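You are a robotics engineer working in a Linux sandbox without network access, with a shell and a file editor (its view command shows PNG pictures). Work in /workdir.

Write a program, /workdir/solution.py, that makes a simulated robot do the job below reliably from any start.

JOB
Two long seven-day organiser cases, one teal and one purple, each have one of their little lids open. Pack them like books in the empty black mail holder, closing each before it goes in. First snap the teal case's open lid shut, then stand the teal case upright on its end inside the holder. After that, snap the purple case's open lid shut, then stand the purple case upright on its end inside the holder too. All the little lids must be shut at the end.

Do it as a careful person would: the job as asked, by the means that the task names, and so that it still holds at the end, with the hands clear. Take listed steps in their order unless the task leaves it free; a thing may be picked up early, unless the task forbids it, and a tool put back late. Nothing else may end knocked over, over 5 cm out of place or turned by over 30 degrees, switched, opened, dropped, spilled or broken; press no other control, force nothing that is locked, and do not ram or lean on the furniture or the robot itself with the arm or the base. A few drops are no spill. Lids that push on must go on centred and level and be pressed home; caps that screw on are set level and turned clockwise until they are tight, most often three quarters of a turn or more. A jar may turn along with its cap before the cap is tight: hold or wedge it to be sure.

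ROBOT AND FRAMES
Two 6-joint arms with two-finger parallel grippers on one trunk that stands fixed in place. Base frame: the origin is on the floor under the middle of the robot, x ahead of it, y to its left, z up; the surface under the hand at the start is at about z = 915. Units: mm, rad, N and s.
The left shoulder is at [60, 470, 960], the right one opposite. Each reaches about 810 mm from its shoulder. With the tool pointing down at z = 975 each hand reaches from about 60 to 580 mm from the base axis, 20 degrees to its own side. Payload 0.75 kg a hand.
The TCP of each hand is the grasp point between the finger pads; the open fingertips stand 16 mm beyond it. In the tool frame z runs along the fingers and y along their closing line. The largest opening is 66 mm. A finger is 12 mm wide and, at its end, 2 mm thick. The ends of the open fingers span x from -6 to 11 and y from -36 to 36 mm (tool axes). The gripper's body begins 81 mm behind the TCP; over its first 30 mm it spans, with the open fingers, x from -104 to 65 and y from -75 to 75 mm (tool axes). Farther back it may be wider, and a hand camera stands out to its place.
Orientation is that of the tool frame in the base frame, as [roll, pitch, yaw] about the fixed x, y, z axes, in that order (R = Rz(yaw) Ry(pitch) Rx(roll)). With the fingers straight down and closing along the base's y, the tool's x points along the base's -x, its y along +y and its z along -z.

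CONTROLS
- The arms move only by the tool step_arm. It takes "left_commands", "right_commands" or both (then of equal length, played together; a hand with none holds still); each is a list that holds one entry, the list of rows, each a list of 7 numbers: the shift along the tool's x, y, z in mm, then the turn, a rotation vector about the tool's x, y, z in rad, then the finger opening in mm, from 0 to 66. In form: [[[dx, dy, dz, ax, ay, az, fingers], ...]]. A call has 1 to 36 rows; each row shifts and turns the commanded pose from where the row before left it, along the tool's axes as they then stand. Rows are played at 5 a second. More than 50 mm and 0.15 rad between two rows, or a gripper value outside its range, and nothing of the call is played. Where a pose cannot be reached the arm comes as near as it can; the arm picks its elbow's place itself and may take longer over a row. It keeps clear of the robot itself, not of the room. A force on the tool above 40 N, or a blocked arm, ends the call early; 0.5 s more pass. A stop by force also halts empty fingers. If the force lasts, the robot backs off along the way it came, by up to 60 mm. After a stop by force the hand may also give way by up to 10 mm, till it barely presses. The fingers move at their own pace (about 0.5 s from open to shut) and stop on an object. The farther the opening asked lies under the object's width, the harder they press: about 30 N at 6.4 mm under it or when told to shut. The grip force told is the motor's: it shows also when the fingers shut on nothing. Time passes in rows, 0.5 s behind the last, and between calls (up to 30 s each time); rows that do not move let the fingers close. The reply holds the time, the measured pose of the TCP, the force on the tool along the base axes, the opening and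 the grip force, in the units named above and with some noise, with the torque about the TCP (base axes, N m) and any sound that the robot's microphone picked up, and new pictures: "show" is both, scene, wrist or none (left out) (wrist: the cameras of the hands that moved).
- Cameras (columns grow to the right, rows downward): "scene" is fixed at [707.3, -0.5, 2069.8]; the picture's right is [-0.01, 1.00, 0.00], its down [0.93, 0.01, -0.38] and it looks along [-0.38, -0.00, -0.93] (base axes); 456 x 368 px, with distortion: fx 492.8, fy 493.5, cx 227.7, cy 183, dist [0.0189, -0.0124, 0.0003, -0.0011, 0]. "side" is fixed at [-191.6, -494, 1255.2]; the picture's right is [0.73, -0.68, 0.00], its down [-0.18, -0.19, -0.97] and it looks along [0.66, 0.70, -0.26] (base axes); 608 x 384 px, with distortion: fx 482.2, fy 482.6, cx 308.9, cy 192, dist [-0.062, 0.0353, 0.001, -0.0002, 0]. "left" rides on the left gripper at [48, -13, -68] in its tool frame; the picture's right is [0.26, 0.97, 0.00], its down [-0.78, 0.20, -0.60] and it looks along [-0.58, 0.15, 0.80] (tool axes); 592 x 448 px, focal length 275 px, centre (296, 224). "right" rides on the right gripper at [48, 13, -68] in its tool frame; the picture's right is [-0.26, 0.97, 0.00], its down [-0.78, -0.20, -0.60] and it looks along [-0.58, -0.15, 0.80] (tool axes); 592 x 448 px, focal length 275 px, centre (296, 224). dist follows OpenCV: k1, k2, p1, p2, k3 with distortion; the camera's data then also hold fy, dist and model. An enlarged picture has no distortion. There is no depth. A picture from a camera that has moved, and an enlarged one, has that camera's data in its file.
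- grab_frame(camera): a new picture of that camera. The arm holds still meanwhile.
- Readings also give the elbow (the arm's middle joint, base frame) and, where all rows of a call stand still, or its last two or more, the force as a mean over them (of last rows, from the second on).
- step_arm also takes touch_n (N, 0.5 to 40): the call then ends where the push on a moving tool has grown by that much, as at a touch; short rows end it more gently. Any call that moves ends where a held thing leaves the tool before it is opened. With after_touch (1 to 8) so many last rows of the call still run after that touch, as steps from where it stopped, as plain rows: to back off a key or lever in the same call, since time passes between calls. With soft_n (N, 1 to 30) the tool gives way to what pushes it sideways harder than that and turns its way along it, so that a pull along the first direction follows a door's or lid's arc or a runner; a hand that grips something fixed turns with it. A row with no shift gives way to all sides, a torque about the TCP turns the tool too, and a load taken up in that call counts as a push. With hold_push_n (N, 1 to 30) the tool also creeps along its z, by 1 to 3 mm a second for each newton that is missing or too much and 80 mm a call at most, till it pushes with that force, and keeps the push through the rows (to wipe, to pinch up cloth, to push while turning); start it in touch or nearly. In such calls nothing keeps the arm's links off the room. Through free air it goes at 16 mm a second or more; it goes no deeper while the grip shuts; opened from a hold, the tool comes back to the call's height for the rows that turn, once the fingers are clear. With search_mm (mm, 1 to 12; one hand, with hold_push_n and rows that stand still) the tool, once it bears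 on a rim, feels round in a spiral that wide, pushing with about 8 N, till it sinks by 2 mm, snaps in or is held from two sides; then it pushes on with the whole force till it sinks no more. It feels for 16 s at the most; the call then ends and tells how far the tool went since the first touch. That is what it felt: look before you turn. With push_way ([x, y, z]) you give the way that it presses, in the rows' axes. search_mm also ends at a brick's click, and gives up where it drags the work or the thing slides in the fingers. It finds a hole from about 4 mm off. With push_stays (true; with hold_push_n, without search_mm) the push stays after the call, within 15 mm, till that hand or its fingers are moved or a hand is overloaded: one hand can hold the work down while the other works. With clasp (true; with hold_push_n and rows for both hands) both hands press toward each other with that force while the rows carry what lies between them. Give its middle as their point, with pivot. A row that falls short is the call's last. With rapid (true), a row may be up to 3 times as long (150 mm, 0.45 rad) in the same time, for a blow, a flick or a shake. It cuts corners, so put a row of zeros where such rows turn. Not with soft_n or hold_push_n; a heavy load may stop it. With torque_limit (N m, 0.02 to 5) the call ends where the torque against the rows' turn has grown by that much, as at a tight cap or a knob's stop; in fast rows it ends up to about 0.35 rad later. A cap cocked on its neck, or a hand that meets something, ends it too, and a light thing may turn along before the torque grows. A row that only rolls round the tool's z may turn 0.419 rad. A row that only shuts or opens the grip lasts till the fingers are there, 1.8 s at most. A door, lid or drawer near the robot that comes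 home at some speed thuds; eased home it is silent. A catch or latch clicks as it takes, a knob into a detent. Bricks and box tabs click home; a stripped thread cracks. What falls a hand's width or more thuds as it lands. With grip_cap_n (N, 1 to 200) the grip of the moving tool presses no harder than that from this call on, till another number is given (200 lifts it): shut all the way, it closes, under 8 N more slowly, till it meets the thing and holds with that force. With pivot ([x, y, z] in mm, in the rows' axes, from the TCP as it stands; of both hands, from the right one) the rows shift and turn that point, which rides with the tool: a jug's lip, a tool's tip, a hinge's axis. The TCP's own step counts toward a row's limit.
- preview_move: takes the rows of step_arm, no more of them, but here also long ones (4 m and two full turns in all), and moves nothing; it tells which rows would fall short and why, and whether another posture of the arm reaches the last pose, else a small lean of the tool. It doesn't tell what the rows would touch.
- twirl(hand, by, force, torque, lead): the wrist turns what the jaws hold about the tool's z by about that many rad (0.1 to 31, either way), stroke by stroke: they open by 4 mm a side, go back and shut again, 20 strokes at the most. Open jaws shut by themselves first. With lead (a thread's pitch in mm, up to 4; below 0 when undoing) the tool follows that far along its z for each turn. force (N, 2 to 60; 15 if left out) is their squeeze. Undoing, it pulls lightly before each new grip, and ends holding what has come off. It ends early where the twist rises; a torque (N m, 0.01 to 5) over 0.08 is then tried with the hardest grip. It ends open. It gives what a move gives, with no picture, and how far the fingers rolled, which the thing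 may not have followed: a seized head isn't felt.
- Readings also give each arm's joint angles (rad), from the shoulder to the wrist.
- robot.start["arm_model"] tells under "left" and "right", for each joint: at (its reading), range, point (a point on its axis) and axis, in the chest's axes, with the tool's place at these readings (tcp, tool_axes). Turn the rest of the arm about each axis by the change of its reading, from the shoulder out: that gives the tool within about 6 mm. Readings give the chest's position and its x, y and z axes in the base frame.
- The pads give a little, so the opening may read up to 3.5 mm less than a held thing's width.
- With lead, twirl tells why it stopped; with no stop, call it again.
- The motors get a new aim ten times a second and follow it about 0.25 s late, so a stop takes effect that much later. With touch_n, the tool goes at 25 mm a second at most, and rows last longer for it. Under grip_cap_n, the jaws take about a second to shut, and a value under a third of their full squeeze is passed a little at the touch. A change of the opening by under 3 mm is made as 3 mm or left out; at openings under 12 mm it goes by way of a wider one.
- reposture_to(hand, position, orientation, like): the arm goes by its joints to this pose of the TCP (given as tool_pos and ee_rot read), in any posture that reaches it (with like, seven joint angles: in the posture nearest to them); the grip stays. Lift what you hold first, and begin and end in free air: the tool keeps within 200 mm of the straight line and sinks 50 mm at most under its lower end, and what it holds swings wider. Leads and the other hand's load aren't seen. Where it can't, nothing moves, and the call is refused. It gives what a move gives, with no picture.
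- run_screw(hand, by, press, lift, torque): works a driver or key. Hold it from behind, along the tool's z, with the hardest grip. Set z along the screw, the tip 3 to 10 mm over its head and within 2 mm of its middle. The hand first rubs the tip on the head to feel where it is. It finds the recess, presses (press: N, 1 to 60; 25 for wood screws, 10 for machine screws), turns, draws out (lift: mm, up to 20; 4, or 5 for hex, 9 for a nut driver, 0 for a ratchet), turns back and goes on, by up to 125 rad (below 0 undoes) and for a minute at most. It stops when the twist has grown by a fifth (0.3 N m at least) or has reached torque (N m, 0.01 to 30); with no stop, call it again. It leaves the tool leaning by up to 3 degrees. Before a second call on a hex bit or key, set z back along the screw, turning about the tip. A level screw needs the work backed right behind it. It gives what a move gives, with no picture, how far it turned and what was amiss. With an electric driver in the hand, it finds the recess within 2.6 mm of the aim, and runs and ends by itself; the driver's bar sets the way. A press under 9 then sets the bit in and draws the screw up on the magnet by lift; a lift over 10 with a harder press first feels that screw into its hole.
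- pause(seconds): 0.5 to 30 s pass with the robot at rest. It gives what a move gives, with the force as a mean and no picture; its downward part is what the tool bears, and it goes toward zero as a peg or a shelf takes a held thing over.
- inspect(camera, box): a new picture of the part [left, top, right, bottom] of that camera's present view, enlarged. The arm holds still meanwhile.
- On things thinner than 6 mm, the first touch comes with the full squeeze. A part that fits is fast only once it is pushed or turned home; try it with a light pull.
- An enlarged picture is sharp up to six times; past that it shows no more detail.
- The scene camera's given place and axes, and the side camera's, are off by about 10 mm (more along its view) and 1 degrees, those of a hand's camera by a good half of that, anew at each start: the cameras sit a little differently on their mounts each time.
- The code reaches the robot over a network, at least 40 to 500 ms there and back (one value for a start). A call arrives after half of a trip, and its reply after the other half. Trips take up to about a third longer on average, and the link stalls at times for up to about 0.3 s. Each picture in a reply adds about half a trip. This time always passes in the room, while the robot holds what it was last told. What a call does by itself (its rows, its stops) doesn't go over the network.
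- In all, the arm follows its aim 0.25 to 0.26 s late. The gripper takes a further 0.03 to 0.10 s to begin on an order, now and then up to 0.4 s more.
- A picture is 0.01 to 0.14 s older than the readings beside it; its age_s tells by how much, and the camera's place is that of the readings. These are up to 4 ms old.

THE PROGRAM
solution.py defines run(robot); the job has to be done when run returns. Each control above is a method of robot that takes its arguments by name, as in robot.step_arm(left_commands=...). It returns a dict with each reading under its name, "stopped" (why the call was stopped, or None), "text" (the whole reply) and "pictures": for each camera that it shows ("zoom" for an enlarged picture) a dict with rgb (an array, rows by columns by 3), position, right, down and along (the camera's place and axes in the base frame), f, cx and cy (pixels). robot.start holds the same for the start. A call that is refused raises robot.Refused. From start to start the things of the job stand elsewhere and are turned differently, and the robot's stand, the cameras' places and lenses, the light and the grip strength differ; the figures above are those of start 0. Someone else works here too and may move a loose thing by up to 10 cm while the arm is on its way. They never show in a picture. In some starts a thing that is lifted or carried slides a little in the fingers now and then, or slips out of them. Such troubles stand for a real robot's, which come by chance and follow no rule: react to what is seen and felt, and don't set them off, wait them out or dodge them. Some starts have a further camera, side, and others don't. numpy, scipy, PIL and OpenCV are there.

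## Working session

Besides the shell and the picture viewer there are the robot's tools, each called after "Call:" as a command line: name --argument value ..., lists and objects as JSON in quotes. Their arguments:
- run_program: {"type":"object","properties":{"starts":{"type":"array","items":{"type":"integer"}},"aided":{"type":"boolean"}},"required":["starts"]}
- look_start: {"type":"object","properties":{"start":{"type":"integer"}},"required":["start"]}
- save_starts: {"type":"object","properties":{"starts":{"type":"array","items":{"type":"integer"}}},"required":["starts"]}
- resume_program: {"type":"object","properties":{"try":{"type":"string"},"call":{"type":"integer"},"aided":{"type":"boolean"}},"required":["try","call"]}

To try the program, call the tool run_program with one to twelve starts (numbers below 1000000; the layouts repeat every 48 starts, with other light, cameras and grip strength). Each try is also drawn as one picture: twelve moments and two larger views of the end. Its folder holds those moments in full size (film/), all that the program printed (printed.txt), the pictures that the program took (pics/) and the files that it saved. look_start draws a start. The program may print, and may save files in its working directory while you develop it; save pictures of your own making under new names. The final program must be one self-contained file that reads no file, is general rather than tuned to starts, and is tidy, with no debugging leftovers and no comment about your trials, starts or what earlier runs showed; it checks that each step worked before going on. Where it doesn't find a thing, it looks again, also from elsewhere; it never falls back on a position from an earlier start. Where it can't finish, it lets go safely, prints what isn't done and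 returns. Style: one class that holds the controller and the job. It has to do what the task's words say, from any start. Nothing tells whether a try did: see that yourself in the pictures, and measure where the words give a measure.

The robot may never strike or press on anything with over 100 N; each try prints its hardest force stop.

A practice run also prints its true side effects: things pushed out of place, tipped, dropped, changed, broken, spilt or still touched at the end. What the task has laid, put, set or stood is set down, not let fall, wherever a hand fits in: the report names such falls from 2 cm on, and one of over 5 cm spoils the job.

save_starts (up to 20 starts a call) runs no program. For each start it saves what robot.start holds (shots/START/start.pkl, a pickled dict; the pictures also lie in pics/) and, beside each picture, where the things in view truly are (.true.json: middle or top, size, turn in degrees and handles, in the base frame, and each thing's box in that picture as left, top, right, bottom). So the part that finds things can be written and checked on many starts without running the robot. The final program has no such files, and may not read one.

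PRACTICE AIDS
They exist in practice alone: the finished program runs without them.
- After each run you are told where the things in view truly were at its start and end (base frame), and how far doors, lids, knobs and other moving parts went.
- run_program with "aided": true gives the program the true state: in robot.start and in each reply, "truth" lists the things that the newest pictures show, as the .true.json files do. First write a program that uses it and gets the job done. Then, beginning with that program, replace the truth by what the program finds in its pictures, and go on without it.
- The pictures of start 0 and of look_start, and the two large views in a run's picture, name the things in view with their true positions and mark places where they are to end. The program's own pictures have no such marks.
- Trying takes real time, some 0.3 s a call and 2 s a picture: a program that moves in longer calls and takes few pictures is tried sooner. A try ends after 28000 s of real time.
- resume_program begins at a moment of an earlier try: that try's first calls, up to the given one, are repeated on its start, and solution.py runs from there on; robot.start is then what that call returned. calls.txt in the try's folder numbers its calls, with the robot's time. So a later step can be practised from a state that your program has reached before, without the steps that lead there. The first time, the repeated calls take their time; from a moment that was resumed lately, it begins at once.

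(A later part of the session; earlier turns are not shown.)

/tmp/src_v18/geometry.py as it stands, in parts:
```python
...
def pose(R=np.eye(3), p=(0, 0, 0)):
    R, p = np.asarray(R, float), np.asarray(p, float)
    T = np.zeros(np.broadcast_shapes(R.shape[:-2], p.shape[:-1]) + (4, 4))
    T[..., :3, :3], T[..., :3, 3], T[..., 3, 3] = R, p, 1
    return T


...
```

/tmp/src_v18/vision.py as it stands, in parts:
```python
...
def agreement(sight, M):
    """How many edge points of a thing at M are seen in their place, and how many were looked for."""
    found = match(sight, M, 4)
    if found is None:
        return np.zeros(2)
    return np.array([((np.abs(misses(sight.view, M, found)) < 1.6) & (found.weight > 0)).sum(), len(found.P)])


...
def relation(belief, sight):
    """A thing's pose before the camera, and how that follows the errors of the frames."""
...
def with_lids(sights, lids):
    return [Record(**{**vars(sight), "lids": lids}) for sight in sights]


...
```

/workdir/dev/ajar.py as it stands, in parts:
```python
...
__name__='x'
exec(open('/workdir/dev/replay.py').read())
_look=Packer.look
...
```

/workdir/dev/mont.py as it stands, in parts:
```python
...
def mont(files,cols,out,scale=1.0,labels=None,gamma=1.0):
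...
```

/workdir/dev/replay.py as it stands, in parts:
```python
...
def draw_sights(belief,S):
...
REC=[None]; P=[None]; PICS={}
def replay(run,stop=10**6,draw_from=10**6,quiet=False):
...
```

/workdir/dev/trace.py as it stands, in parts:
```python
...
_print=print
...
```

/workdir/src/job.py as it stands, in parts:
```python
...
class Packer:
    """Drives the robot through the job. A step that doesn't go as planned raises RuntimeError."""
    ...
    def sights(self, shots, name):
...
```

View /workdir/runs/018_start353/film.png

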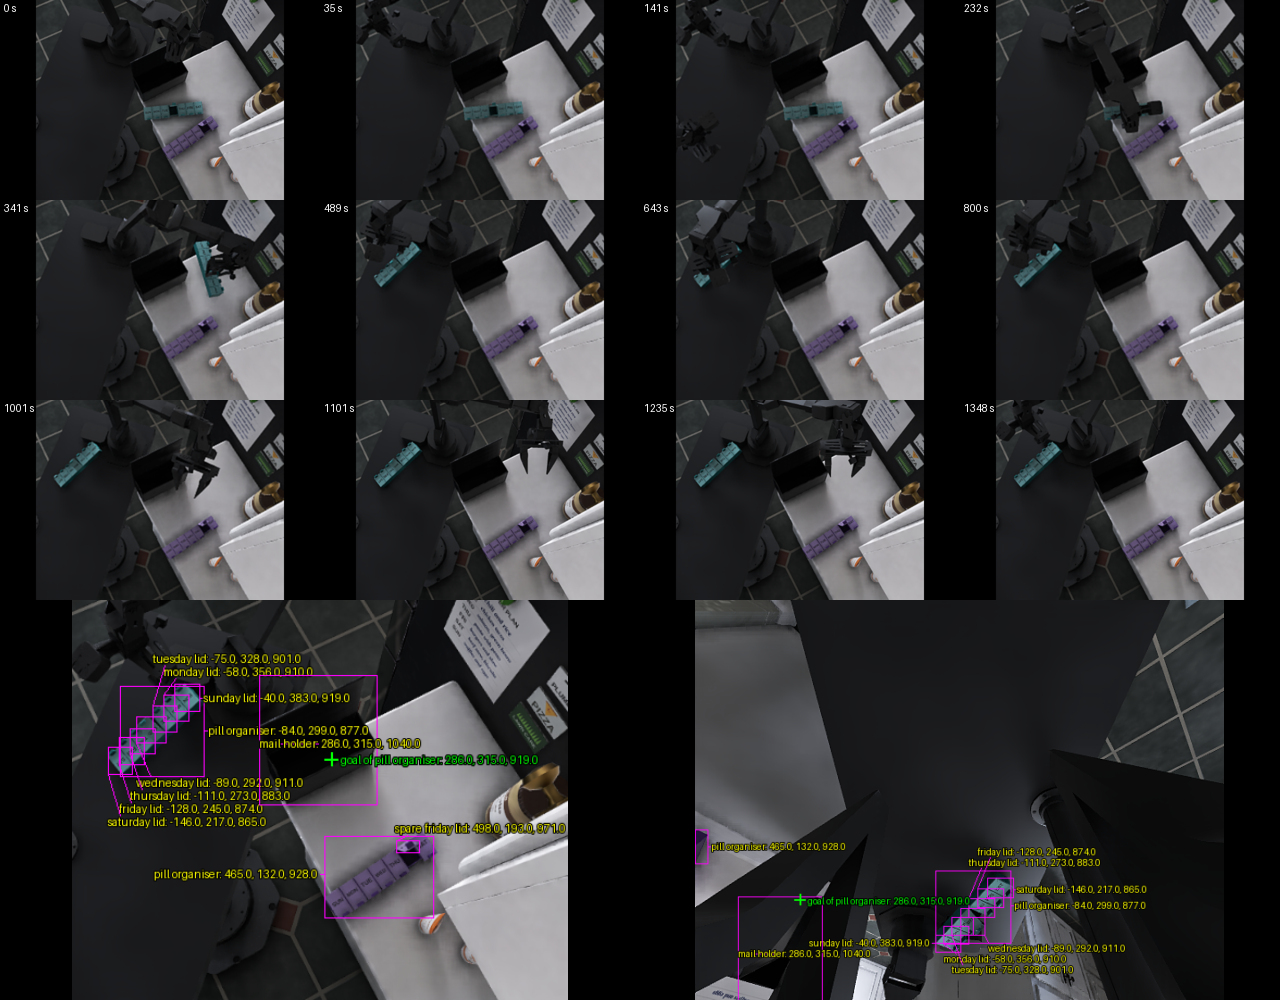

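```bash
cd /workdir; cat src/vision.py
```

```text
# ---------------------------------------------------------------- pictures

def make_view(picture):
    """A picture, undistorted and white-balanced, with its camera's matrix K and given pose T."""
    K = np.array([[picture["f"], 0, picture["cx"] - 0.5],
                  [0, picture.get("fy", picture["f"]), picture["cy"] - 0.5], [0, 0, 1]])
    rgb = np.ascontiguousarray(picture["rgb"])
    if picture.get("dist") is not None:
        rgb = cv2.undistort(rgb, K, np.array(picture["dist"], float))
    im = cv2.GaussianBlur(rgb.astype(np.float32), (0, 0), 0.7)
    some = im[::3, ::3].reshape(-1, 3)
    grey = some[(some.mean(1) > 70) & (some.max(1) < 250) & (np.ptp(some, axis=1) < 0.3 * some.mean(1))]
    if len(grey) > 100:
        grey = grey[grey.mean(1) >= np.median(grey.mean(1))]
        im /= np.median(grey / grey.mean(1, keepdims=True), 0)
    R = Rotation.from_matrix(np.c_[picture["right"], picture["down"], picture["along"]]).as_matrix()
    return Record(T=pose(R, picture["position"]), K=K, im=im, size=np.array(im.shape[1::-1]))


def likeness(im, name):
    """How surely, from 0 to 1, pixels have the colour of the thing named."""
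    r, g, b = np.moveaxis(im, -1, 0)
    y = (r + g + b) / 3 + 25
    if name == "teal":
        like = ((np.minimum(g, b + 0.05 * y) - r - np.maximum(0, b - g - 0.12 * y)) / y - 0.06) / 0.11
    elif name == "purple":
        like = np.minimum(np.minimum(r + 0.08 * y, b) - g - np.maximum(0, r - b), 4 * (r - g) + 0.1 * y) / y * 10 - 1
    else:
        like = np.log(150 / (np.maximum(np.maximum(r, g), b) + 4)) / 3.2
    return np.clip(like, 0, 1)


def project(view, X):
    return X[..., :2] / np.maximum(X[..., 2:], 1) * view.K.diagonal()[:2] + view.K[:2, 2]


def rays_through(view, u):
    return np.c_[(u - view.K[:2, 2]) / view.K.diagonal()[:2], np.ones(len(u))]


def sample(im, u):
    """An image's values at the places u (sets, points, 2); zero outside it."""
    parts = np.array_split(np.asarray(u, np.float32), len(u) // 30000 + 1)
    return np.concatenate([cv2.remap(im, part, None, cv2.INTER_LINEAR) for part in parts])


def cast(boxes, origin, rays):
    """For each ray, the first box that it hits (or -1), how far along the ray, and on which axis' face."""
    which, far, axis = np.full(len(rays), -1), np.full(len(rays), np.inf), np.zeros(len(rays), int)
    for i, (T, half) in enumerate(boxes):
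        o, d = (origin - T[:3, 3]) @ T[:3, :3], rays @ T[:3, :3]
        d[np.abs(d) < 1e-9] = 1e-9
        entries = (-np.sign(d) * half - o) / d
        entry = entries.max(1)
        hit = (entry < ((np.sign(d) * half - o) / d).min(1)) & (entry > 0) & (entry < far)
        which[hit], far[hit], axis[hit] = i, entry[hit], entries[hit].argmax(1)
    return which, far, axis


def depth_map(view, eye, centres, radii, boxes):
    """For a camera at 'eye', how near the given balls and boxes are at each pixel, or close beside it."""
    w, h = view.size // 4
    X, depth = apply(inv(eye), centres), np.full((h, w), 1e4, np.float32)
    for i in np.argsort(-X[:, 2]):
        if X[i, 2] > radii[i] + 12:
            u = np.clip(project(view, X[i]) / 4, -1e4, 1e4).round().astype(int).tolist()
            cv2.circle(depth, u, int(radii[i] * view.K[0, 0] / X[i, 2] / 4 + 0.7), X[i, 2], -1)
    rays = rays_through(view, np.c_[tuple(grid(np.arange(h), np.arange(w))[::-1])] * 4 + 1.5)
    depth = np.minimum(depth, cast(moved(inv(eye), boxes), np.zeros(3), rays)[1].reshape(h, w).astype(np.float32))
    return cv2.resize(cv2.erode(depth, np.ones((3, 3))), view.size.tolist(), interpolation=cv2.INTER_NEAREST)


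# ---------------------------------------------------------------- matching a thing's shape to a picture
# A sight is one thing in one picture: its name and open lids, the view, the depth of what may hide it,
# and the chains of frames that lead to the camera (eye) and to the thing. M is its pose before the camera.

def edge_points(boxes, step):
    """Points along the boxes' edges, with the edges' directions and the ways that point out of the box."""
    found = []
    for (T, half), k, s, t in product(boxes, range(3), (-1, 1), (-1, 1)):
        if half[k] >= 2:
            n = max(1, int(2 * half[k] / step))
            out = np.roll([0, s, t], k)
            X = out * half + np.outer((2 * np.arange(n) + 1) / n - 1, np.eye(3)[k] * half)
            found.append(np.c_[apply(T, X), np.tile(np.r_[T[:3, k], T[:3, :3] @ out], (n, 1))])
    return np.split(np.vstack(found), 3, 1)


def mouth_points(step):
    """Like edge_points, round the holder's mouth."""
    x, y = HOLDER_END - WALL, HOLDER_SIDE - WALL
    P, D, out = edge_points([box((-x, -y, RIM), (x, y, RIM))], step)
    return P[out[:, 2] > 0], D[out[:, 2] > 0], out[out[:, 2] > 0] * (1, 1, 0)


def finger_points(opening):
    """Like edge_points, along the fingers' outline as their own camera sees it."""
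    lines = [((18.2, 20.7, -30), (8.3, 0.2, 18), (0, 1, 0.3), np.linspace(0.25, 0.96, 20)),
             ((8.3, -0.2, 18), (-1.7, -0.3, 17.8), (0, -1, 1), np.linspace(0.25, 0.8, 6)),
             ((-1.7, -0.3, 17.8), (-17.8, 3.9, -30), (-1, -1, 0), np.linspace(0.04, 0.9, 20))]
    found = []
    for s, (a, b, out, shares) in product((-1, 1), lines if opening > 20 else lines[:1]):
        way = np.subtract(b, a)
        found += [np.array([a + t * way + (0, opening / 2, 0), way / np.linalg.norm(way), out]) * (1, s, 1)
                  for t in shares]
    return np.swapaxes(found, 0, 1)


def rough_fit(sight, M):
    """How well poses M fill a thing's outline with its colour and leave the surroundings free of it."""
    if sight.name == "holder":
        P, _, out = map(np.vstack, zip(edge_points(holder_solid(), 60), mouth_points(18)))
        margin, gain, least = 7, 4, 0.3
    else:
        P, _, out = edge_points([box((-CASE_END, -26, 0), (CASE_END, 22, 28))], 22)
        margin, gain, least = 7, 0.7, 0.45
    like, scores = likeness(sight.view.im, sight.name), []
    for part in np.array_split(M, len(M) // 5000 + 1):
        X = apply(part, P - margin * out)
        u = project(sight.view, X)
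        inner, outer = sample(like, u), sample(like, project(sight.view, apply(part, P + margin * out)))
        score = np.clip(gain * (inner - outer), -1, 1) + 0.3 * inner + np.minimum(inner / least - 1, 0)
        scores.append((score * (sample(sight.depth, u) > np.maximum(X[..., 2], 1))).mean(1))
    return np.concatenate(scores)


def finger_contrast(sight, M):
    """How well the fingers' outline, at poses M, follows steps of brightness in a picture."""
    (P, _, out), Y = finger_points(sight.opening), np.log(sight.view.im.max(2) + 10)
    inner, outer = (sample(Y, project(sight.view, apply(M, P + s * out))) for s in (-0.6, 0.6))
    return np.minimum(np.maximum((outer - inner) / 0.5, (inner - outer) / 0.8), 1).mean(1)


def seen_edges(sight, M, boxes, P, D):
    """Of edge points P with directions D, those in sight: indices, pixels, normals, what lies on each side."""
    view, X, eye = sight.view, apply(M, P), inv(M)[:3, 3]
    u = project(view, X)
    along = project(view, X + D @ M[:3, :3].T) - u
    length = np.linalg.norm(along, axis=1)
    ok = (X[:, 2] > 15) & (u > 6).all(1) & (u < view.size - 7).all(1) & (length * X[:, 2] > 0.2 * view.K[0, 0])
    i = np.flatnonzero(ok & (sample(sight.depth, u[None])[0] > X[:, 2]))
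    i = i[cast(boxes, eye, P[i] - eye)[1] > 1 - 1 / X[i, 2]]
    n = along[i] / length[i, None] @ [[0, 1], [-1, 0]]
    return i, u[i], n, [cast(boxes, eye, rays_through(view, u[i] + s * n) @ M[:3, :3]) for s in (-1.5, 1.5)]


def profiles(view, u, n, reach):
    """The picture along the normals n through the pixels u."""
    steps, along = np.arange(-reach - 5, reach + 6)[:, None], n @ [[0, 1], [-1, 0]]
    places = [np.clip((u + k * along)[:, None] + steps * n[:, None], 0, view.size - 1) for k in (-1.5, 0, 1.5)]
    return sum(sample(view.im, place) for place in places) / 3


def ahead(A, *steps):
    """The mean of profiles A so many pixels farther along."""
    return sum(np.roll(A, -k, axis=1) for k in steps) / len(steps)


def best_steps(P, u, n, score, fine, least):
    """The match of edge points P: in each profile the best scoring place, refined on the peak of 'fine'."""
    reach, row = score.shape[1] // 2 - 5, np.arange(len(score))
    steps = np.arange(-reach - 5, reach + 6)
    k = (score * np.exp(-0.6 * (steps / reach) ** 2) * (np.abs(steps) <= reach)).argmax(1)
    value, k = score[row, k], np.clip(k, 2, len(steps) - 3)
    k += np.argmax([fine[row, k + j] for j in (-1, 0, 1)], 0) - 1
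    a, b, c = (fine[row, k + j] for j in (-1, 0, 1))
    offset = steps[k] + np.clip(0.5 * (a - c) / np.minimum(a - 2 * b + c, -1e-6), -0.5, 0.5)
    return Record(P=P, n=n, u=u + offset[:, None] * n, weight=np.clip(2 * value, 0, 1) * (value > least))


def match_case(sight, M, reach):
    """A case's outline and, once it is nearly in place, the lids' borders and the seams between them."""
    boxes, scale = case_boxes(sight.lids), sight.view.K[0, 0] / max(60, np.linalg.norm(M[:3, 3]))
    P, D, _ = edge_points(boxes, np.clip(6 / scale, 2.5, 6))
    seams = [(LID_PITCH * (i - 2.5), y, 27.8) for i in range(LIDS - 1) if not {i, i + 1} & set(sight.lids)
             for y in np.linspace(-27, 19, 12)]
    is_seam = np.r_[np.zeros(len(P), bool), np.ones(len(seams), bool)]
    P, D = np.vstack([P] + seams), np.vstack([D] + [(0, 1, 0)] * len(seams))
    i, u, n, (A, B) = seen_edges(sight, M, boxes, P, D)
    a, b = (np.where(which < 0, 0, 1 + which % 2) for which, _, _ in (A, B))    # nothing, body or tab, lid
    n[a < b] *= -1
    in_seam = (np.abs(P[i, 0] % LID_PITCH - 17) < 1.5) & (np.abs(P[i, 0]) < 110) & (P[i, 2] < 29) & (D[i, 1] > 0.9)
    outline = ~in_seam & (a * b == 0) & (a + b > 0)
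    border = ~in_seam & (a * b == 2) & (np.where(a < b, B[2], A[2]) == 2)
    keep = outline | (reach <= 8) & (is_seam[i] | border)
    if keep.sum() < 8:
        return None
    i, u, n, outline = i[keep], u[keep], n[keep], outline[keep, None]
    I, seam = profiles(sight.view, u, n, reach), is_seam[i, None]
    C, Y = likeness(I, sight.name), np.log(I.mean(2) + 15)
    slope = np.linalg.norm(ahead(I, 1) - ahead(I, -1), axis=2)
    inner, outer, w = ahead(C, -2, -3), ahead(C, 2, 3), int(np.clip(round(1.3 * scale + 0.5), 2, 4))
    edge = np.maximum(inner - outer, 0) * np.minimum(1, 0.4 + slope / 60) * (1 + slope / 400)
    fall = 2 * np.maximum(ahead(Y, -1) - ahead(Y, 1), 0) * inner * outer
    dip = 3 * np.maximum(np.minimum(ahead(Y, w), ahead(Y, -w)) - Y, 0) * ahead(C, w) * ahead(C, -w)
    score = np.where(outline, edge, np.where(seam, dip, fall))
    return best_steps(P[i], u, n, score, np.where(seam, -Y, slope), 0.2)


def match_dark(sight, M, reach):
    """The outline of the black fingers, or that of the black holder and of its mouth, which is darker still."""
    if sight.name in LENSES:
        boxes, (P, D, out) = [], finger_points(sight.opening)
        count, reach = len(P), min(reach, 4)
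    else:
        boxes, step = holder_solid(), np.clip(6 * np.linalg.norm(M[:3, 3]) / sight.view.K[0, 0], 3, 8)
        P, D, out = map(np.vstack, zip(mouth_points(step), edge_points(boxes, step)))
        count = len(mouth_points(step)[0])
    i, u, n, (A, B) = seen_edges(sight, M, boxes, P, D)
    outward = ((project(sight.view, apply(M, P[i] + out[i])) - u) * n).sum(1) > 0
    n[np.where(i < count, ~outward, A[0] < 0)] *= -1
    keep = (i < count) != ((A[0] < 0) != (B[0] < 0))
    if keep.sum() < 8:
        return None
    G = profiles(sight.view, u[keep], n[keep], reach).max(2)
    Y, dark = np.log(G + 10), np.clip((120 - np.minimum(ahead(G, -2), ahead(G, -3))) / 40, 0, 1)
    rise = np.maximum(ahead(Y, 1, 2) - ahead(Y, -1, -2), 0) * dark
    return best_steps(P[i][keep], u[keep], n[keep], rise, ahead(G, 1) - ahead(G, -1), 0.18)


def match(sight, M, reach):
    return (match_case if sight.name in COLOURS else match_dark)(sight, M, reach)


def misses(view, M, found):
    """How many pixels the edges found lie beside those of the thing at M."""
    return ((found.u - project(view, apply(M, found.P))) * found.n).sum(1)


def agreement(sight, M):
    """How many edge points of a thing at M are seen in their place, and how many were looked for."""
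    found = match(sight, M, 4)
    if found is None:
        return np.zeros(2)
    return np.array([((np.abs(misses(sight.view, M, found)) < 1.6) & (found.weight > 0)).sum(), len(found.P)])


# ---------------------------------------------------------------- the belief about where everything is
# It holds the poses of the fixed cameras, of each real hand against its reading, of each hand's lens
# and of the things, and each arm's true joint angles less their readings, with the covariance of all errors.

LENSES = ("left lens", "right lens")
FRAMES = ("scene", "side", "left", "right", "holder") + LENSES + COLOURS
OFFSETS = ("left joints", "right joints")
BLOCK = {name: slice(6 * i, 6 * i + 6) for i, name in enumerate(FRAMES + OFFSETS)}
LEVEL = np.array([1, 1, 0.03, 0.01, 0.01, 0.4])      # the doubt about a thing that lies on the counter
ANYHOW = np.array([1, 1, 0.7, 0.7, 0.7, 0.7])       # and about one that may have turned any way


def loosen(belief, name, spread):
    """Add to the doubt about a frame's shifts (mm) and turns (degrees) along its parent's axes."""
    belief.cov[BLOCK[name], BLOCK[name]] += np.diag((np.asarray(spread) * np.repeat([1, DEG], 3)) ** 2)


def assume(belief, name, T, spread):
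    belief.pose[name] = T
    belief.cov[BLOCK[name]] = belief.cov[:, BLOCK[name]] = 0
    loosen(belief, name, spread)


def blank_belief():
    return Record(pose=dict.fromkeys(FRAMES, np.eye(4)), offsets=dict.fromkeys(OFFSETS, np.zeros(6)),
                  cov=np.diag(np.repeat([1, (1.3 * DEG) ** 2], (6 * len(FRAMES), 6 * len(OFFSETS)))))


def copy_of(belief):
    return Record(pose=dict(belief.pose), offsets=dict(belief.offsets), cov=belief.cov.copy())


def carry_over(belief, side, change):
    """Let a hand's error follow its joints' offsets to a posture in which the tool's jacobian differs by 'change'."""
    F = np.eye(len(belief.cov))
    F[BLOCK[side], BLOCK[side + " joints"]] = change
    belief.pose[side] = nudge(belief.pose[side], change @ belief.offsets[side + " joints"])
    belief.cov = F @ belief.cov @ F.T


def chained(belief, chain):
    """The pose at the end of a chain of given poses and named frames."""
    T = np.eye(4)
    for link in chain:
        T = T @ (belief.pose[link] if isinstance(link, str) else link)
    return T


def relation(belief, sight):
    """A thing's pose before the camera, and how that follows the errors of the frames."""
    to_camera = inv(chained(belief, sight.eye))
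    M, J = to_camera @ chained(belief, sight.thing), np.zeros((6, len(belief.cov)))
    for chain, sign in ((sight.thing, 1), (sight.eye, -1)):
        for k, link in enumerate(chain):
            if isinstance(link, str):
                parent = to_camera @ chained(belief, chain[:k])
                R, lever = parent[:3, :3], M[:3, 3] - (parent @ belief.pose[link])[:3, 3]
                J[:, BLOCK[link]] += sign * np.block([[R, np.cross(R.T, lever).T], [0 * R, R]])
    return M, J


def rough_pose(belief, sight):
    """The pose before the camera, among those that the belief allows, that fits the picture best."""
    M, J = relation(belief, sight)
    root, best = np.linalg.cholesky(J @ belief.cov @ J.T + 1e-9 * np.eye(6)), np.zeros(6)
    for scale in (1.3, 0.6, 0.3, 0.15):
        draws = best + scale * np.vstack([np.zeros(6), np.random.default_rng(int(100 * scale)).normal(size=(500, 6))])
        best = draws[(rough_fit(sight, nudge(M, draws @ root.T)) - 0.002 * (draws ** 2).sum(1)).argmax()]
    return nudge(M, root @ best)


def rough_errors(belief, sights, count):
    """Distinct errors of the frames, among those that the belief allows, that best fit one camera's sights."""
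    relations, rng = [relation(belief, sight) for sight in sights], np.random.default_rng(0)
    scene = relation(belief, Record(eye=sights[0].eye, thing=["holder"]))[1]
    basis = np.linalg.solve(np.linalg.cholesky(scene @ belief.cov @ scene.T), scene @ belief.cov)

    def fit(draws):
        fits = [rough_fit(sight, nudge(M, draws @ basis @ J.T)) for sight, (M, J) in zip(sights, relations)]
        return sum(fits) - 0.002 * (draws ** 2).sum(1)

    draws = rng.normal(0, 1.3, (6000, 6))
    scores = fit(draws)
    for _ in range(count):
        best = draws[scores.argmax()]
        scores[np.linalg.norm(draws - best, axis=1) < 1.5] = -np.inf
        for scale in (0.3, 0.12):
            near = best + rng.normal(0, scale, (150, 6))
            best = near[fit(near).argmax()]
        yield best @ basis


def corrected(belief, errors):
    return {name: nudge(belief.pose[name], errors[BLOCK[name]]) for name in FRAMES}


def adjusted(belief, sights, start=None):
    """The belief that fits both the old one and the sights; the search may start from given errors of the frames."""
    new, prior = copy_of(belief), np.linalg.inv(belief.cov)
    offset = np.zeros(len(prior)) if start is None else start
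    new.pose, rough = corrected(belief, offset), [sight for sight in sights if sight.name in COLOURS and start is None]
    for reach in [None] * bool(rough) + [14, 8, 5, 3]:
        if reach is None:
            matches = [(sight, match(sight, rough_pose(new, sight), 14)) for sight in rough]
        else:
            matches = [(sight, match(sight, relation(new, sight)[0], reach)) for sight in sights]
        for width in (40, 15, 6, 3) if reach is None else np.maximum(reach / np.array([2, 3, 4]), 0.9):
            A, b = prior.copy(), -prior @ offset
            for sight, found in matches:
                if found is not None:
                    M, J = relation(new, sight)
                    X, r = apply(M, found.P), misses(sight.view, M, found)
                    g = found.n * sight.view.K.diagonal()[:2] / X[:, 2:]
                    g = np.c_[g, -(g * X[:, :2]).sum(1) / X[:, 2]]
                    J = np.c_[g, np.cross(X - M[:3, 3], g)] @ J
                    weight = found.weight / (1 + (r / width) ** 2) ** 2 / (2 * min(width, 2)) ** 2
                    A, b = A + J.T @ (J * weight[:, None]), b + J.T @ (r * weight)
            offset = offset + np.linalg.solve(A, b)
            new.pose = corrected(belief, offset)
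    new.offsets = {name: belief.offsets[name] + offset[BLOCK[name]] for name in OFFSETS}
    new.cov = np.linalg.inv(A)
    return new


def poses_on_counter(belief, sights, rests, around, reach):
    """Poses on the counter, in any of the ways to rest, at the spots where the sights show a thing's colour."""
    steps = np.arange(-reach, reach + 1, 14)
    x, y = grid(around[0] + steps, around[1] + steps)
    spots, likes = np.c_[x, y, 0 * x + COUNTER_Z], np.zeros(len(x))
    for sight in sights:
        X = apply(inv(chained(belief, sight.eye)), spots + (0, 0, RIM if sight.name == "holder" else 20))
        like, u = cv2.dilate(likeness(sight.view.im, sight.name), np.ones((9, 9))), project(sight.view, X)[None]
        likes += np.where(sample(sight.depth, u) > X[:, 2], sample(like, u), 0.5)[0] / len(sights)
    spots = spots[np.argsort(-likes)[:np.clip((likes > 0.45).sum(), 20, 900 / np.sqrt(len(rests))).astype(int)]]
    spot, yaw, rest = grid(np.arange(len(spots)), np.arange(0, 360, 10) * DEG, np.arange(len(rests)))
    return pose(turn(2, yaw), spots[spot]) @ np.array(rests)[rest]


def propped_rests():
    """The ways in which a case can lie with one end on something."""
    T = (pose(turn(1, np.array([-28, -17, -8, 8, 17, 28]) * DEG))[:, None] @ RESTS).reshape(-1, 4, 4)
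    return shift(z=-COUNTER_Z - height_of(T)) @ T


def poses_in_holder():
    """Poses, in the holder's frame, in which a case may stand or lean in it."""
    x, y, across, along, facing, end = np.random.default_rng(0).uniform(-1, 1, (6, 60000))
    R = turn(1, 55 * DEG * along ** 3) @ turn(0, 18 * DEG * across ** 3) @ turn(2, np.pi * facing)
    K = pose(R @ turn(1, np.sign(end) * np.pi / 2), np.c_[90 * x, 25 * y, 0 * x] + CASE_END * R[:, :, 2]) @ shift(z=-13)
    K = shift(z=FLOOR - COUNTER_Z - height_of(K)) @ K
    return K[gaps(apply(K, CASE_POINTS), 0, holder_walls(np.eye(4), 60)) > -4]


def poses_in_hand(slip):
    """Poses to which a case may have slid in the fingers from 'slip'."""
    rng = np.random.default_rng(0)
    spread = np.array([20, 2, 20, 8 * DEG, 35 * DEG, 8 * DEG]) * rng.uniform(0.1, 1.3, (8000, 1))
    return nudge(slip, spread * rng.normal(size=spread.shape))


def lens_poses(given, sights):
    """The few distinct poses of a hand's lens, near the given one, that fit its sights of the fingers best."""
    rng = np.random.default_rng(0)
    T = shift(*rng.normal(0, 5.5, (3, 8000))) @ given
    scores = sum(finger_contrast(sight, inv(T)) for sight in sights)
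    for _ in range(4):
        near = shift(*rng.normal(0, 1, (3, 300))) @ T[scores.argmax()]
        scores[np.linalg.norm(T[:, :3, 3] - near[:, :3, 3].mean(0), axis=1) < 4] = -np.inf
        yield near[sum(finger_contrast(sight, inv(near)) for sight in sights).argmax()]


def fit_at(belief, sights, T):
    """The rough fit of a thing to its sights for each of the poses T of its frame."""
    trial = Record(pose={**belief.pose, sights[0].name: T})
    return sum(rough_fit(sight, inv(chained(belief, sight.eye)) @ chained(trial, sight.thing)) for sight in sights)


def best_fits(belief, sights, T, count, free=LEVEL):
    """The distinct poses, near those given and changed only in the 'free' ways, that fit the sights best."""
    draws = np.random.default_rng(0).normal(size=(300, 6)) * free * np.repeat([1, DEG], 3)
    scores, places = fit_at(belief, sights, T), []
    for _ in range(count):
        best = T[scores.argmax()]
        alike = np.einsum("nij,ij->n", T[:, :3, :3], best[:3, :3]) > 2.7
        scores[alike & (np.linalg.norm(T[:, :3, 3] - best[:3, 3], axis=1) < 45)] = -np.inf
        for scale in (7, 3):
            near = nudge(best, scale * draws)
            best = near[fit_at(belief, sights, near).argmax()]
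        places.append(best)
    return np.array(places)[np.argsort(-fit_at(belief, sights, np.array(places)))]


def edge_counts(belief, sights):
    return sum(agreement(sight, relation(belief, sight)[0]) for sight in sights)


def support(belief, sights):
    """The edge points seen in their place, less those that are missing."""
    seen, sought = edge_counts(belief, sights)
    return 2 * seen - sought


def share_seen(belief, sights):
    seen, sought = edge_counts(belief, sights)
    return (seen + 2) / (sought + 4)


def realigned(belief, side, sights, close):
    """Like adjusted, after a wide search for the pose of the hand whose camera has the 'close' sights."""
    doubtful = copy_of(belief)
    loosen(doubtful, side, (6, 6, 6, 1.5, 1.5, 1.5))
    start = max(rough_errors(doubtful, close, 14), key=lambda errors: support(adjusted(doubtful, close, errors), close))
    return adjusted(doubtful, sights, start)


def with_lids(sights, lids):
    return [Record(**{**vars(sight), "lids": lids}) for sight in sights]


def read_lids(belief, sights, angles=(70,)):
    """The open lids of a case, with their angles, as they fit the sights best."""
    lids, score = {}, support(belief, with_lids(sights, {}))
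    while True:
        options = [{**lids, i: angle * DEG} for i in range(LIDS) if i not in lids for angle in angles]
        scores = [support(belief, with_lids(sights, option)) for option in options]
        if max(scores, default=-np.inf) < score + 20:
            return lids
        lids, score = options[int(np.argmax(scores))], max(scores)


def refitted(belief, sights, T, spread):
    """The belief that fits the sights of a thing which is taken to be near T."""
    guess = copy_of(belief)
    assume(guess, sights[0].name, T, spread)
    return adjusted(guess, with_lids(sights, {}))


def identify(belief, sights, places, spread):
    """Of the places where a thing may be, the one best borne out, with the belief and the open lids there."""
    results = []
    for T in places:
        fitted = refitted(belief, sights, T, spread)
        lids = read_lids(fitted, sights) if sights[0].name in COLOURS else {}
        seen = with_lids(sights, lids)
        results.append(Record(score=support(fitted, seen), share=share_seen(fitted, seen), belief=fitted, lids=lids))
    return max(results, key=lambda result: result.score)
```

```bash
cd /workdir; cat dev/replay.py; ls runs/018_start353/pics | head -20; head -20 runs/018_start353/calls.txt
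```

```text
# replay.py RUN [stop_call] [draw_from]: feeds a logged run to the current sources; resyncs on pictures
import sys,os,pickle
os.environ['REPLAY']='1'
exec(''.join(open(f'/workdir/src/{f}.py').read() for f in('geometry','vision','planning','job'))+open('/workdir/dev/trace.py').read())
sys.path.insert(0,'/workdir/dev'); from mont import mont
class End(BaseException): pass
class Fake:
    class Refused(Exception): pass
    def __init__(s,run,stop):
        s.start,s.log=pickle.load(open(f'/workdir/runs/{run}/log.pkl','rb')); s.i=0; s.stop=min(stop,len(s.log)); s.last=dict(s.start); s.start=s.last; s.idle=0; s.used=set()
    def step_arm(s,**kw):
        while s.i in s.used: s.i+=1
        if s.i>=s.stop: raise End
        key=lambda kw: [(k,v[0][-1][6]) if 'comm' in k else k for k,v in kw.items()]
        j=s.i
        while j<s.stop and s.log[j][0]=='step_arm':
            if key(s.log[j][1])==key(kw): s.last=dict(s.log[j][2]); s.i=j+1; s.idle=0; return s.last
            j+=1
        s.idle+=1
        if s.idle>40: raise End
        return s.last
    def pic(s,name,camera):
        while s.i<s.stop:
            j=s.i
            while j<len(s.log) and s.log[j][0]!='step_arm':
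                if j not in s.used and s.log[j][0]==name and s.log[j][1]['camera']==camera: s.used.add(j); REC[0].n=j; return s.log[j][2]
                j+=1
            if j>=s.stop: break
            s.i=j+1; s.last.clear(); s.last.update(s.log[j][2]); P[0].update(s.last)
        raise End
    def grab_frame(s,camera): return s.pic('grab_frame',camera)
    def inspect(s,camera,box): return s.pic('inspect',camera)
def draw_sights(belief,S):
    ims=[]
    for view in {id(s.view):s.view for s in S}.values():
        im=(255*(np.clip(view.im,0,255)/255)**0.7).astype(np.uint8)[...,::-1].copy()
        for s in S:
            if s.view is not view: continue
            M=relation(belief,s)[0]; f=match(s,M,4)
            if f is None: continue
            for u,r,w in zip(project(view,apply(M,f.P)),misses(view,M,f),f.weight):
                cv2.circle(im,tuple(np.round(u).astype(int).tolist()),1,(0,255,0) if w>0 and abs(r)<1.6 else (0,0,255),-1)
        ims.append(im)
    return ims
Packer.move=lambda s,arm,T,*a,**k: [s.play(arm,T[None],40) for _ in range(2)]
REC=[None]; P=[None]; PICS={}
def replay(run,stop=10**6,draw_from=10**6,quiet=False):
    global DRAW,out
    r=Rec(Fake(run,stop)); REC[0]=r; p=P[0]=Packer(r)
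    def d(self,res):
        if r.n>=draw_from: PICS[r.n]=draw_sights(self.belief,[s for S in res.values() for s in S])
    DRAW=d
    if not quiet: out=lambda *a: _print(*a,flush=True)
    try: p.run()
    except (End,RuntimeError): pass
    return p
if __name__=='__main__':
    a=sys.argv; p=replay(a[1],*map(int,a[2:]))
    if PICS: mont([im for k in PICS for im in PICS[k]][-9:],3,'/tmp/replay.png',0.8)
000_left.json
000_left.png
000_right.json
000_right.png
000_scene.json
000_scene.png
000_side.json
000_side.png
001_scene.json
001_scene.png
002_side.json
002_side.png
003_zoom.json
003_zoom.png
005_zoom.json
005_zoom.png
020_zoom.json
020_zoom.png
021_zoom.json
021_zoom.png
1 0.3 s grab_frame
2 0.7 s grab_frame
3 9.0 s inspect
4 9.3 s inspect
5 12.7 s step_arm
6 14.0 s step_arm
7 15.6 s step_arm
8 17.8 s step_arm
9 20.2 s step_arm
10 22.1 s step_arm
11 25.1 s step_arm
12 28.6 s step_arm
13 31.8 s step_arm
14 35.0 s step_arm
15 35.3 s inspect
16 35.7 s inspect
17 68.7 s step_arm
18 71.6 s step_arm
19 72.9 s step_arm
20 74.3 s step_arm
```

```bash
cd /workdir; export OMP_NUM_THREADS=1 OPENBLAS_NUM_THREADS=1; cat > /tmp/d353.py <<'E'
import sys
sys.argv=['x']
exec(open('/workdir/dev/replay.py').read().split("if __name__")[0])
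orig=Packer.case_fits
ims=[]
def cf(self,sights,here):
    for f in orig(self,sights,here):
        T=f.belief.pose[sights[0].name]
        seen=with_lids(sights,f.lids)
        _print('   fit',sights[0].name,REC[0].n,T[:3,3].round(),np.degrees(Rotation.from_matrix(T[:3,:3]).as_rotvec()).round(),f.score,round(f.share,2),f.lids,[agreement(s,relation(f.belief,s)[0]).tolist() for s in seen])
        if REC[0].n>=14 and sights[0].name=='teal': ims.extend(draw_sights(f.belief,seen))
        yield f
Packer.case_fits=cf
p=replay('018_start353',17)
mont(ims,2,'/tmp/replay.png',1.2)
E
timeout 500 python /tmp/d353.py
```

```text
survey  #0 t=0
   fit teal 2 [351. 197. 915.] [ 0. -0. 23.] 80 0.57 {} [[213, 282], [106, 276]]
  found teal #2 True (351 197 915|0.1 -0.1 23.2) {}  213/282,106/276 
   fit purple 2 [454. 107. 914.] [ 0. -0. 50.] 62 0.55 {5: 1.2217304763960306} [[232, 290], [84, 280]]
  found purple #2 True (454 107 914|0.0 -0.1 50.4) {5: 70}  232/290,84/280 
  found holder #4 None (281 295 914|-0.0 0.2 44.7) {}  182/203,89/204 
  found holder #16 None (284 297 914|0.1 0.1 44.9) {}  172/244,115/240 
   fit teal 16 [365. 198. 917.] [ 0. -0. 23.] 113 0.61 {} [[220, 268], [96, 251]]
   fit teal 16 [ 257.  325. 1029.] [-145.  -73.  -66.] -76 0.02 {} [[0, 36], [0, 40]]
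   fit teal 16 [369. 190. 949.] [-164.  -34.    4.] 32 0.55 {} [[94, 141], [67, 149]]
   fit teal 16 [369. 187. 951.] [-166.  -34.    3.] 155 0.7 {} [[194, 244], [80, 149]]
  found teal #16 True (369 187 951|-166.3 -34.4 3.1) {}  194/244,80/149 
   fit purple 16 [459. 112. 915.] [-0.  0. 51.] 88 0.58 {} [[199, 240], [107, 284]]
   fit purple 16 [ 257.  324. 1029.] [-145.  -73.  -66.] -76 0.02 {} [[0, 36], [0, 40]]
   fit purple 16 [468. 106. 948.] [-152.  -72.    8.] 32 0.54 {} [[129, 219], [87, 181]]
   fit purple 16 [459. 110. 914.] [-0. -0. 51.] 150 0.63 {5: 1.2217304763960306} [[267, 287], [98, 293]]
  found purple #16 True (459 110 914|-0.2 -0.1 50.7) {5: 70}  267/287,98/293 
take teal #16 t=35
  slots 10s [ 0.   0.6 23.8  0.1  0. ]
  plan_standing 3s left risk 5.5 pick 1.5 face 2 from (-16,-137,-21) grasp [-104.1    0.     5.6] z[0.7 0.  0.7] x[ 0.7 -0.  -0.7] goal (160,-50,-105)
```

View /tmp/replay.png

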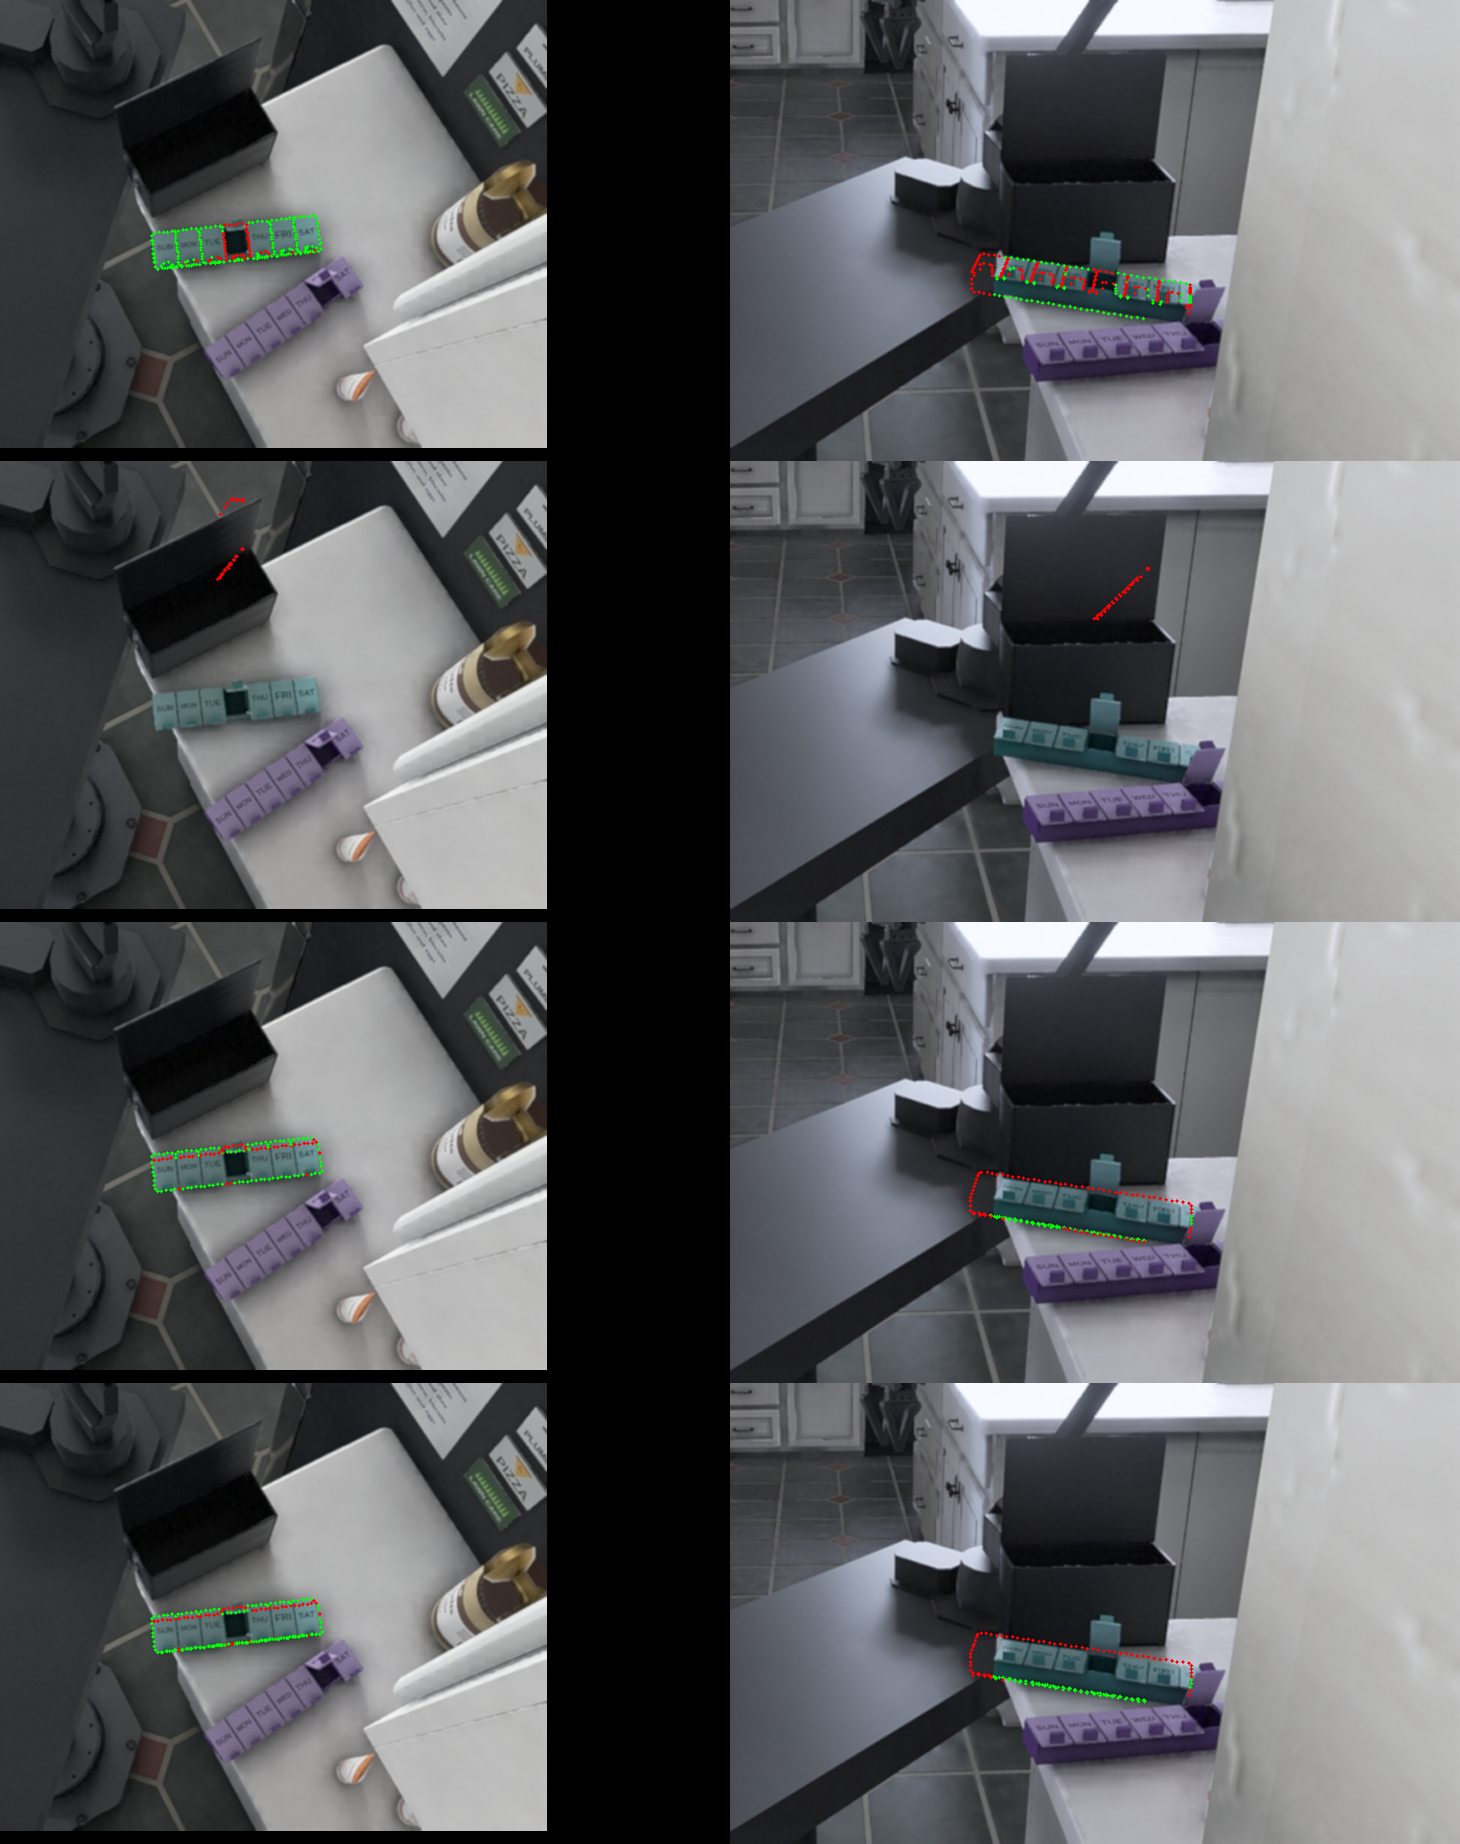

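```bash
cd /workdir; ls runs/*/log.pkl | wc -l; ls runs/*/log.pkl | sed 's/runs.//;s/.log.pkl//' | tr '\n' ' '; echo; cat dev/trace.py | head -90; du -sh runs; df -h /workdir | tail -1
```

```text
77
005_start25 006_start20 007_start20 008_start22 009_start22 010_start12 010_start16 010_start7 011_start100 011_start101 011_start103 011_start108 011_start112 011_start113 011_start115 011_start122 011_start136 011_start99 012_start100 012_start101 012_start103 012_start108 012_start112 012_start113 012_start115 012_start136 012_start75 012_start99 014_start171 014_start49 014_start51 014_start55 014_start56 014_start60 014_start64 014_start81 014_start88 015_start242 015_start250 015_start255 015_start263 015_start264 015_start267 015_start268 015_start275 015_start277 015_start285 016_start301 016_start302 016_start305 016_start306 016_start308 016_start314 016_start315 016_start325 016_start326 016_start327 017_start336 017_start337 017_start338 017_start339 017_start341 017_start342 017_start344 017_start345 017_start346 017_start347 018_start348 018_start350 018_start351 018_start352 018_start353 018_start354 018_start355 018_start356 018_start358 018_start359 


# ======== dev only: tracing
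import pickle,time,functools,traceback,os
np.set_printoptions(suppress=True,linewidth=200,precision=1)
DAYS=['sunday','monday','tuesday','wednesday','thursday','friday','saturday']
def true_case(T,name):
    A,B=[],[]
    for t in T:
        w=t['name'].split()
        if w[-1]=='lid' and w[-2] in DAYS and (w[0]=='spare')==(name=='purple'):
            F=lid_frame(DAYS.index(w[-2]),np.radians(t['now']))
            A+=[F[:3,3],apply(F,(0,-49.3,6.5)),F[:3,3]+(100,0,0)]; p=np.array(t['pivot'])
            B+=[p,t['handles'][0],p-100*np.array(t['axis'])]
    if not A: return None
    A,B=np.array(A),np.array(B,float); R=Rotation.align_vectors(B-B.mean(0),A-A.mean(0))[0].as_matrix()
    return pose(R,B.mean(0)-R@A.mean(0))
def true_pose(T,name):
    if name!='holder': return true_case(T,name)
    for t in T:
        if t['name']=='mail holder': return pose(turn(2,np.radians(t['yaw'])),(*t.get('centre',t.get('top'))[:2],915))
def f6(d): return '('+' '.join(f'{x:.0f}' for x in d[:3])+'|'+' '.join(f'{x:.1f}' for x in np.degrees(d[3:]))+')'
class Rec:
    def __init__(s,robot): s.r=robot; s.start=robot.start; s.Refused=robot.Refused; s.log=[]; s.truth={}; s.n=0; s.times={}
    def __getattr__(s,name):
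        def call(**kw):
            t0=time.time(); r=getattr(s.r,name)(**kw); k=name+':'+kw.get('camera',''); c=s.times.setdefault(k,[0,0]); c[0]+=1; c[1]+=time.time()-t0; s.n+=1; s.log.append((name,kw,r))
            if name=='step_arm': s.truth={}
            for n in('holder',)+COLOURS:
                T=true_pose(r.get('truth') or [],n)
                if T is not None: s.truth[n]=T
            ex=[k for k in r if 'heard' in k or 'reach' in k or 'fell' in k]
            if ex or r.get('stopped'): out('     !',s.n,ex,r.get('stopped'))
            return r
        return call
LINES=[]
def out(*a): LINES.append(' '.join(map(str,a)))
def traced(name,post=None,pre=None):
    f=getattr(Packer,name)
    def g(self,*a,**k):
        if pre: pre(self,*a,**k)
        r=f(self,*a,**k)
        if post: post(self,r,*a,**k)
        return r
    setattr(Packer,name,g)
def errs(self):
    tr=self.robot.truth; txt=''
    for n in self.found:
        if n in tr: txt+=f" e{n[0]}{f6(twist(tr[n],self.where(n)))}"
    return txt
def after_look(self,r,arm=None,wide=True):
    txt=f"   look #{self.robot.n}"
    for n,S in r.items(): txt+=f" {n[0]}:"+','.join('%d/%d'%tuple(agreement(s,relation(self.belief,s)[0])) for s in S)
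    if arm: txt+=' skew'+f6(twist(np.eye(4),arm.skew))
    if self.held: txt+=' slip'+f6(twist(np.eye(4),self.belief.pose[self.held.colour]))+f' w{self.width(arm or self.held.arm)}'
    out(txt+errs(self))
    if DRAW: DRAW(self,r)
DRAW=None
traced('look',after_look)
def _found(s,r,n,sh):
    S=s.sights(sh,n) if sh and r is not False else []
    out(f'  found {n} #{s.robot.n}',r,f6(twist(np.eye(4),s.where(n))),s.lids[n] and {i:round(a/DEG) for i,a in s.lids[n].items()},'PACKED'*(n in s.packed),','.join('%d/%d'%tuple(agreement(x,relation(s.belief,x)[0])) for x in S),errs(s))
traced('find_case',_found); traced('find_holder',lambda s,r,sh: _found(s,r,'holder',sh))
traced('calibrate',lambda s,r,a,x: out(f'   lens #{s.robot.n}',twist(a.lens,s.belief.pose[a.side+' lens'])[:3],[int(100*share_seen(s.belief,[f])) for f in a.fingers]))
traced('has_slid',lambda s,r,*a: r and out('   SLID #%d'%s.robot.n))
traced('move',lambda s,r,a,T,*x,**k: size_of(twist(s.hand(a),T))>4 and out(f'   move #{s.robot.n} miss',f6(twist(T,s.hand(a)))))
def _pp(s,a,f,o=None): s._z=s.hand(a)
traced('press',lambda s,r,a,f,o=None: out(f'   press {f} #{s.robot.n}',f6(twist(s._z,s.hand(a))),s.now[a.side+'_ft_force']),_pp)
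for _n in('survey','seek','drag','shut_lid','take','lay_down','put_back','turn_up','stand','let_go','back_off','park'):
    if hasattr(Packer,_n) and _n!='park': traced(_n,pre=lambda s,*a,_n=_n,**k: out(f"{_n} {a[0] if a and isinstance(a[0],str) else ''} #{s.robot.n} t={s.now['clock']:.0f}"))
def traced_plan(name,show):
    f=globals()[name]
    def g(*a,**k):
        t=time.time(); p=f(*a,**k); out(f'  {name} {time.time()-t:.0f}s',show(p,*a)); return p
    globals()[name]=g
def h3(K,H): K=inv(H)@K; return f"({K[0,3]:.0f},{K[1,3]:.0f},{np.degrees(np.arctan2(K[1,0],K[0,0])):.0f})"
def show_standing(p,arms,face,K,slots,w):
    if not np.isfinite(p.risk): return 'none'
    t=f"{p.arm.side} risk {p.risk:.1f} pick {pick_table(p.arm,K[None],p.grasp[None],w)[0,0]:.1f} face {face} from {h3(K,w.room)} grasp {p.grasp[:3,3]} z{p.grasp[:3,2]} x{p.grasp[:3,0]}"
    if p.goal is not None: return t+' goal '+h3(p.goal,w.room)
    P=inv(w.H)@p.path; return t+f" slot {P[-1][:2,3]} facing {np.degrees(np.arctan2(-P[-1][1,2],-P[-1][0,2])):.0f} tilt {np.degrees(np.arcsin(P[0][0,0])):.0f}"+'\n      '+breakdown(p.arm,p.grasp,p.path,w)
def breakdown(arm,G,path,w):
    T=path@G; T=np.concatenate([T,T[-1:]@shift(z=-45)]); q=joints_for(arm,T); m=np.minimum(q-JOINT_MIN,JOINT_MAX-q); i,j=np.unravel_index(m.argmin(),m.shape)
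    c=forward(arm.side,q)[1]; L,r=link_balls(c); f,p=finger_balls(64),palm_balls(arm.side); F,P=apply(T,f[:,:3]),apply(T,p[:,:3]); t=f"q{j+1}={q[i,j]:.2f}@{i} m{m[i,j]:.2f}"
    for n,g in dict(fH=gaps(F,f[:,3],w.holder),pH=gaps(P,p[:,3],w.holder),lH=gaps(L,r,w.holder),fS=gaps(F,f[:,3],w.standing),pS=gaps(P,p[:,3],w.standing),lS=gaps(L,r,w.standing),own=gaps_to_own_arm(P[:,:-3],p[:-3,3],c),lF=gaps(L,r,w.fixed+[w.counter]+arm.avoid),pF=gaps(P,p[:,3],w.fixed+[w.counter]+arm.avoid),cW=gaps(apply(path,CASE_POINTS),0,holder_walls(w.H,15)),cS=gaps(apply(path,CASE_POINTS),0,w.standing)).items():
        if g.min()<18: t+=f" {n}={g.min():.0f}@{g.argmin()}"
    return t
_ps=plan_standing; traced_plan('plan_standing',show_standing); _sc=slot_costs
def slot_costs(*a):
    global plan_standing
7.3G	runs
/dev/vda        252G  9.5G   72G  12% /
```

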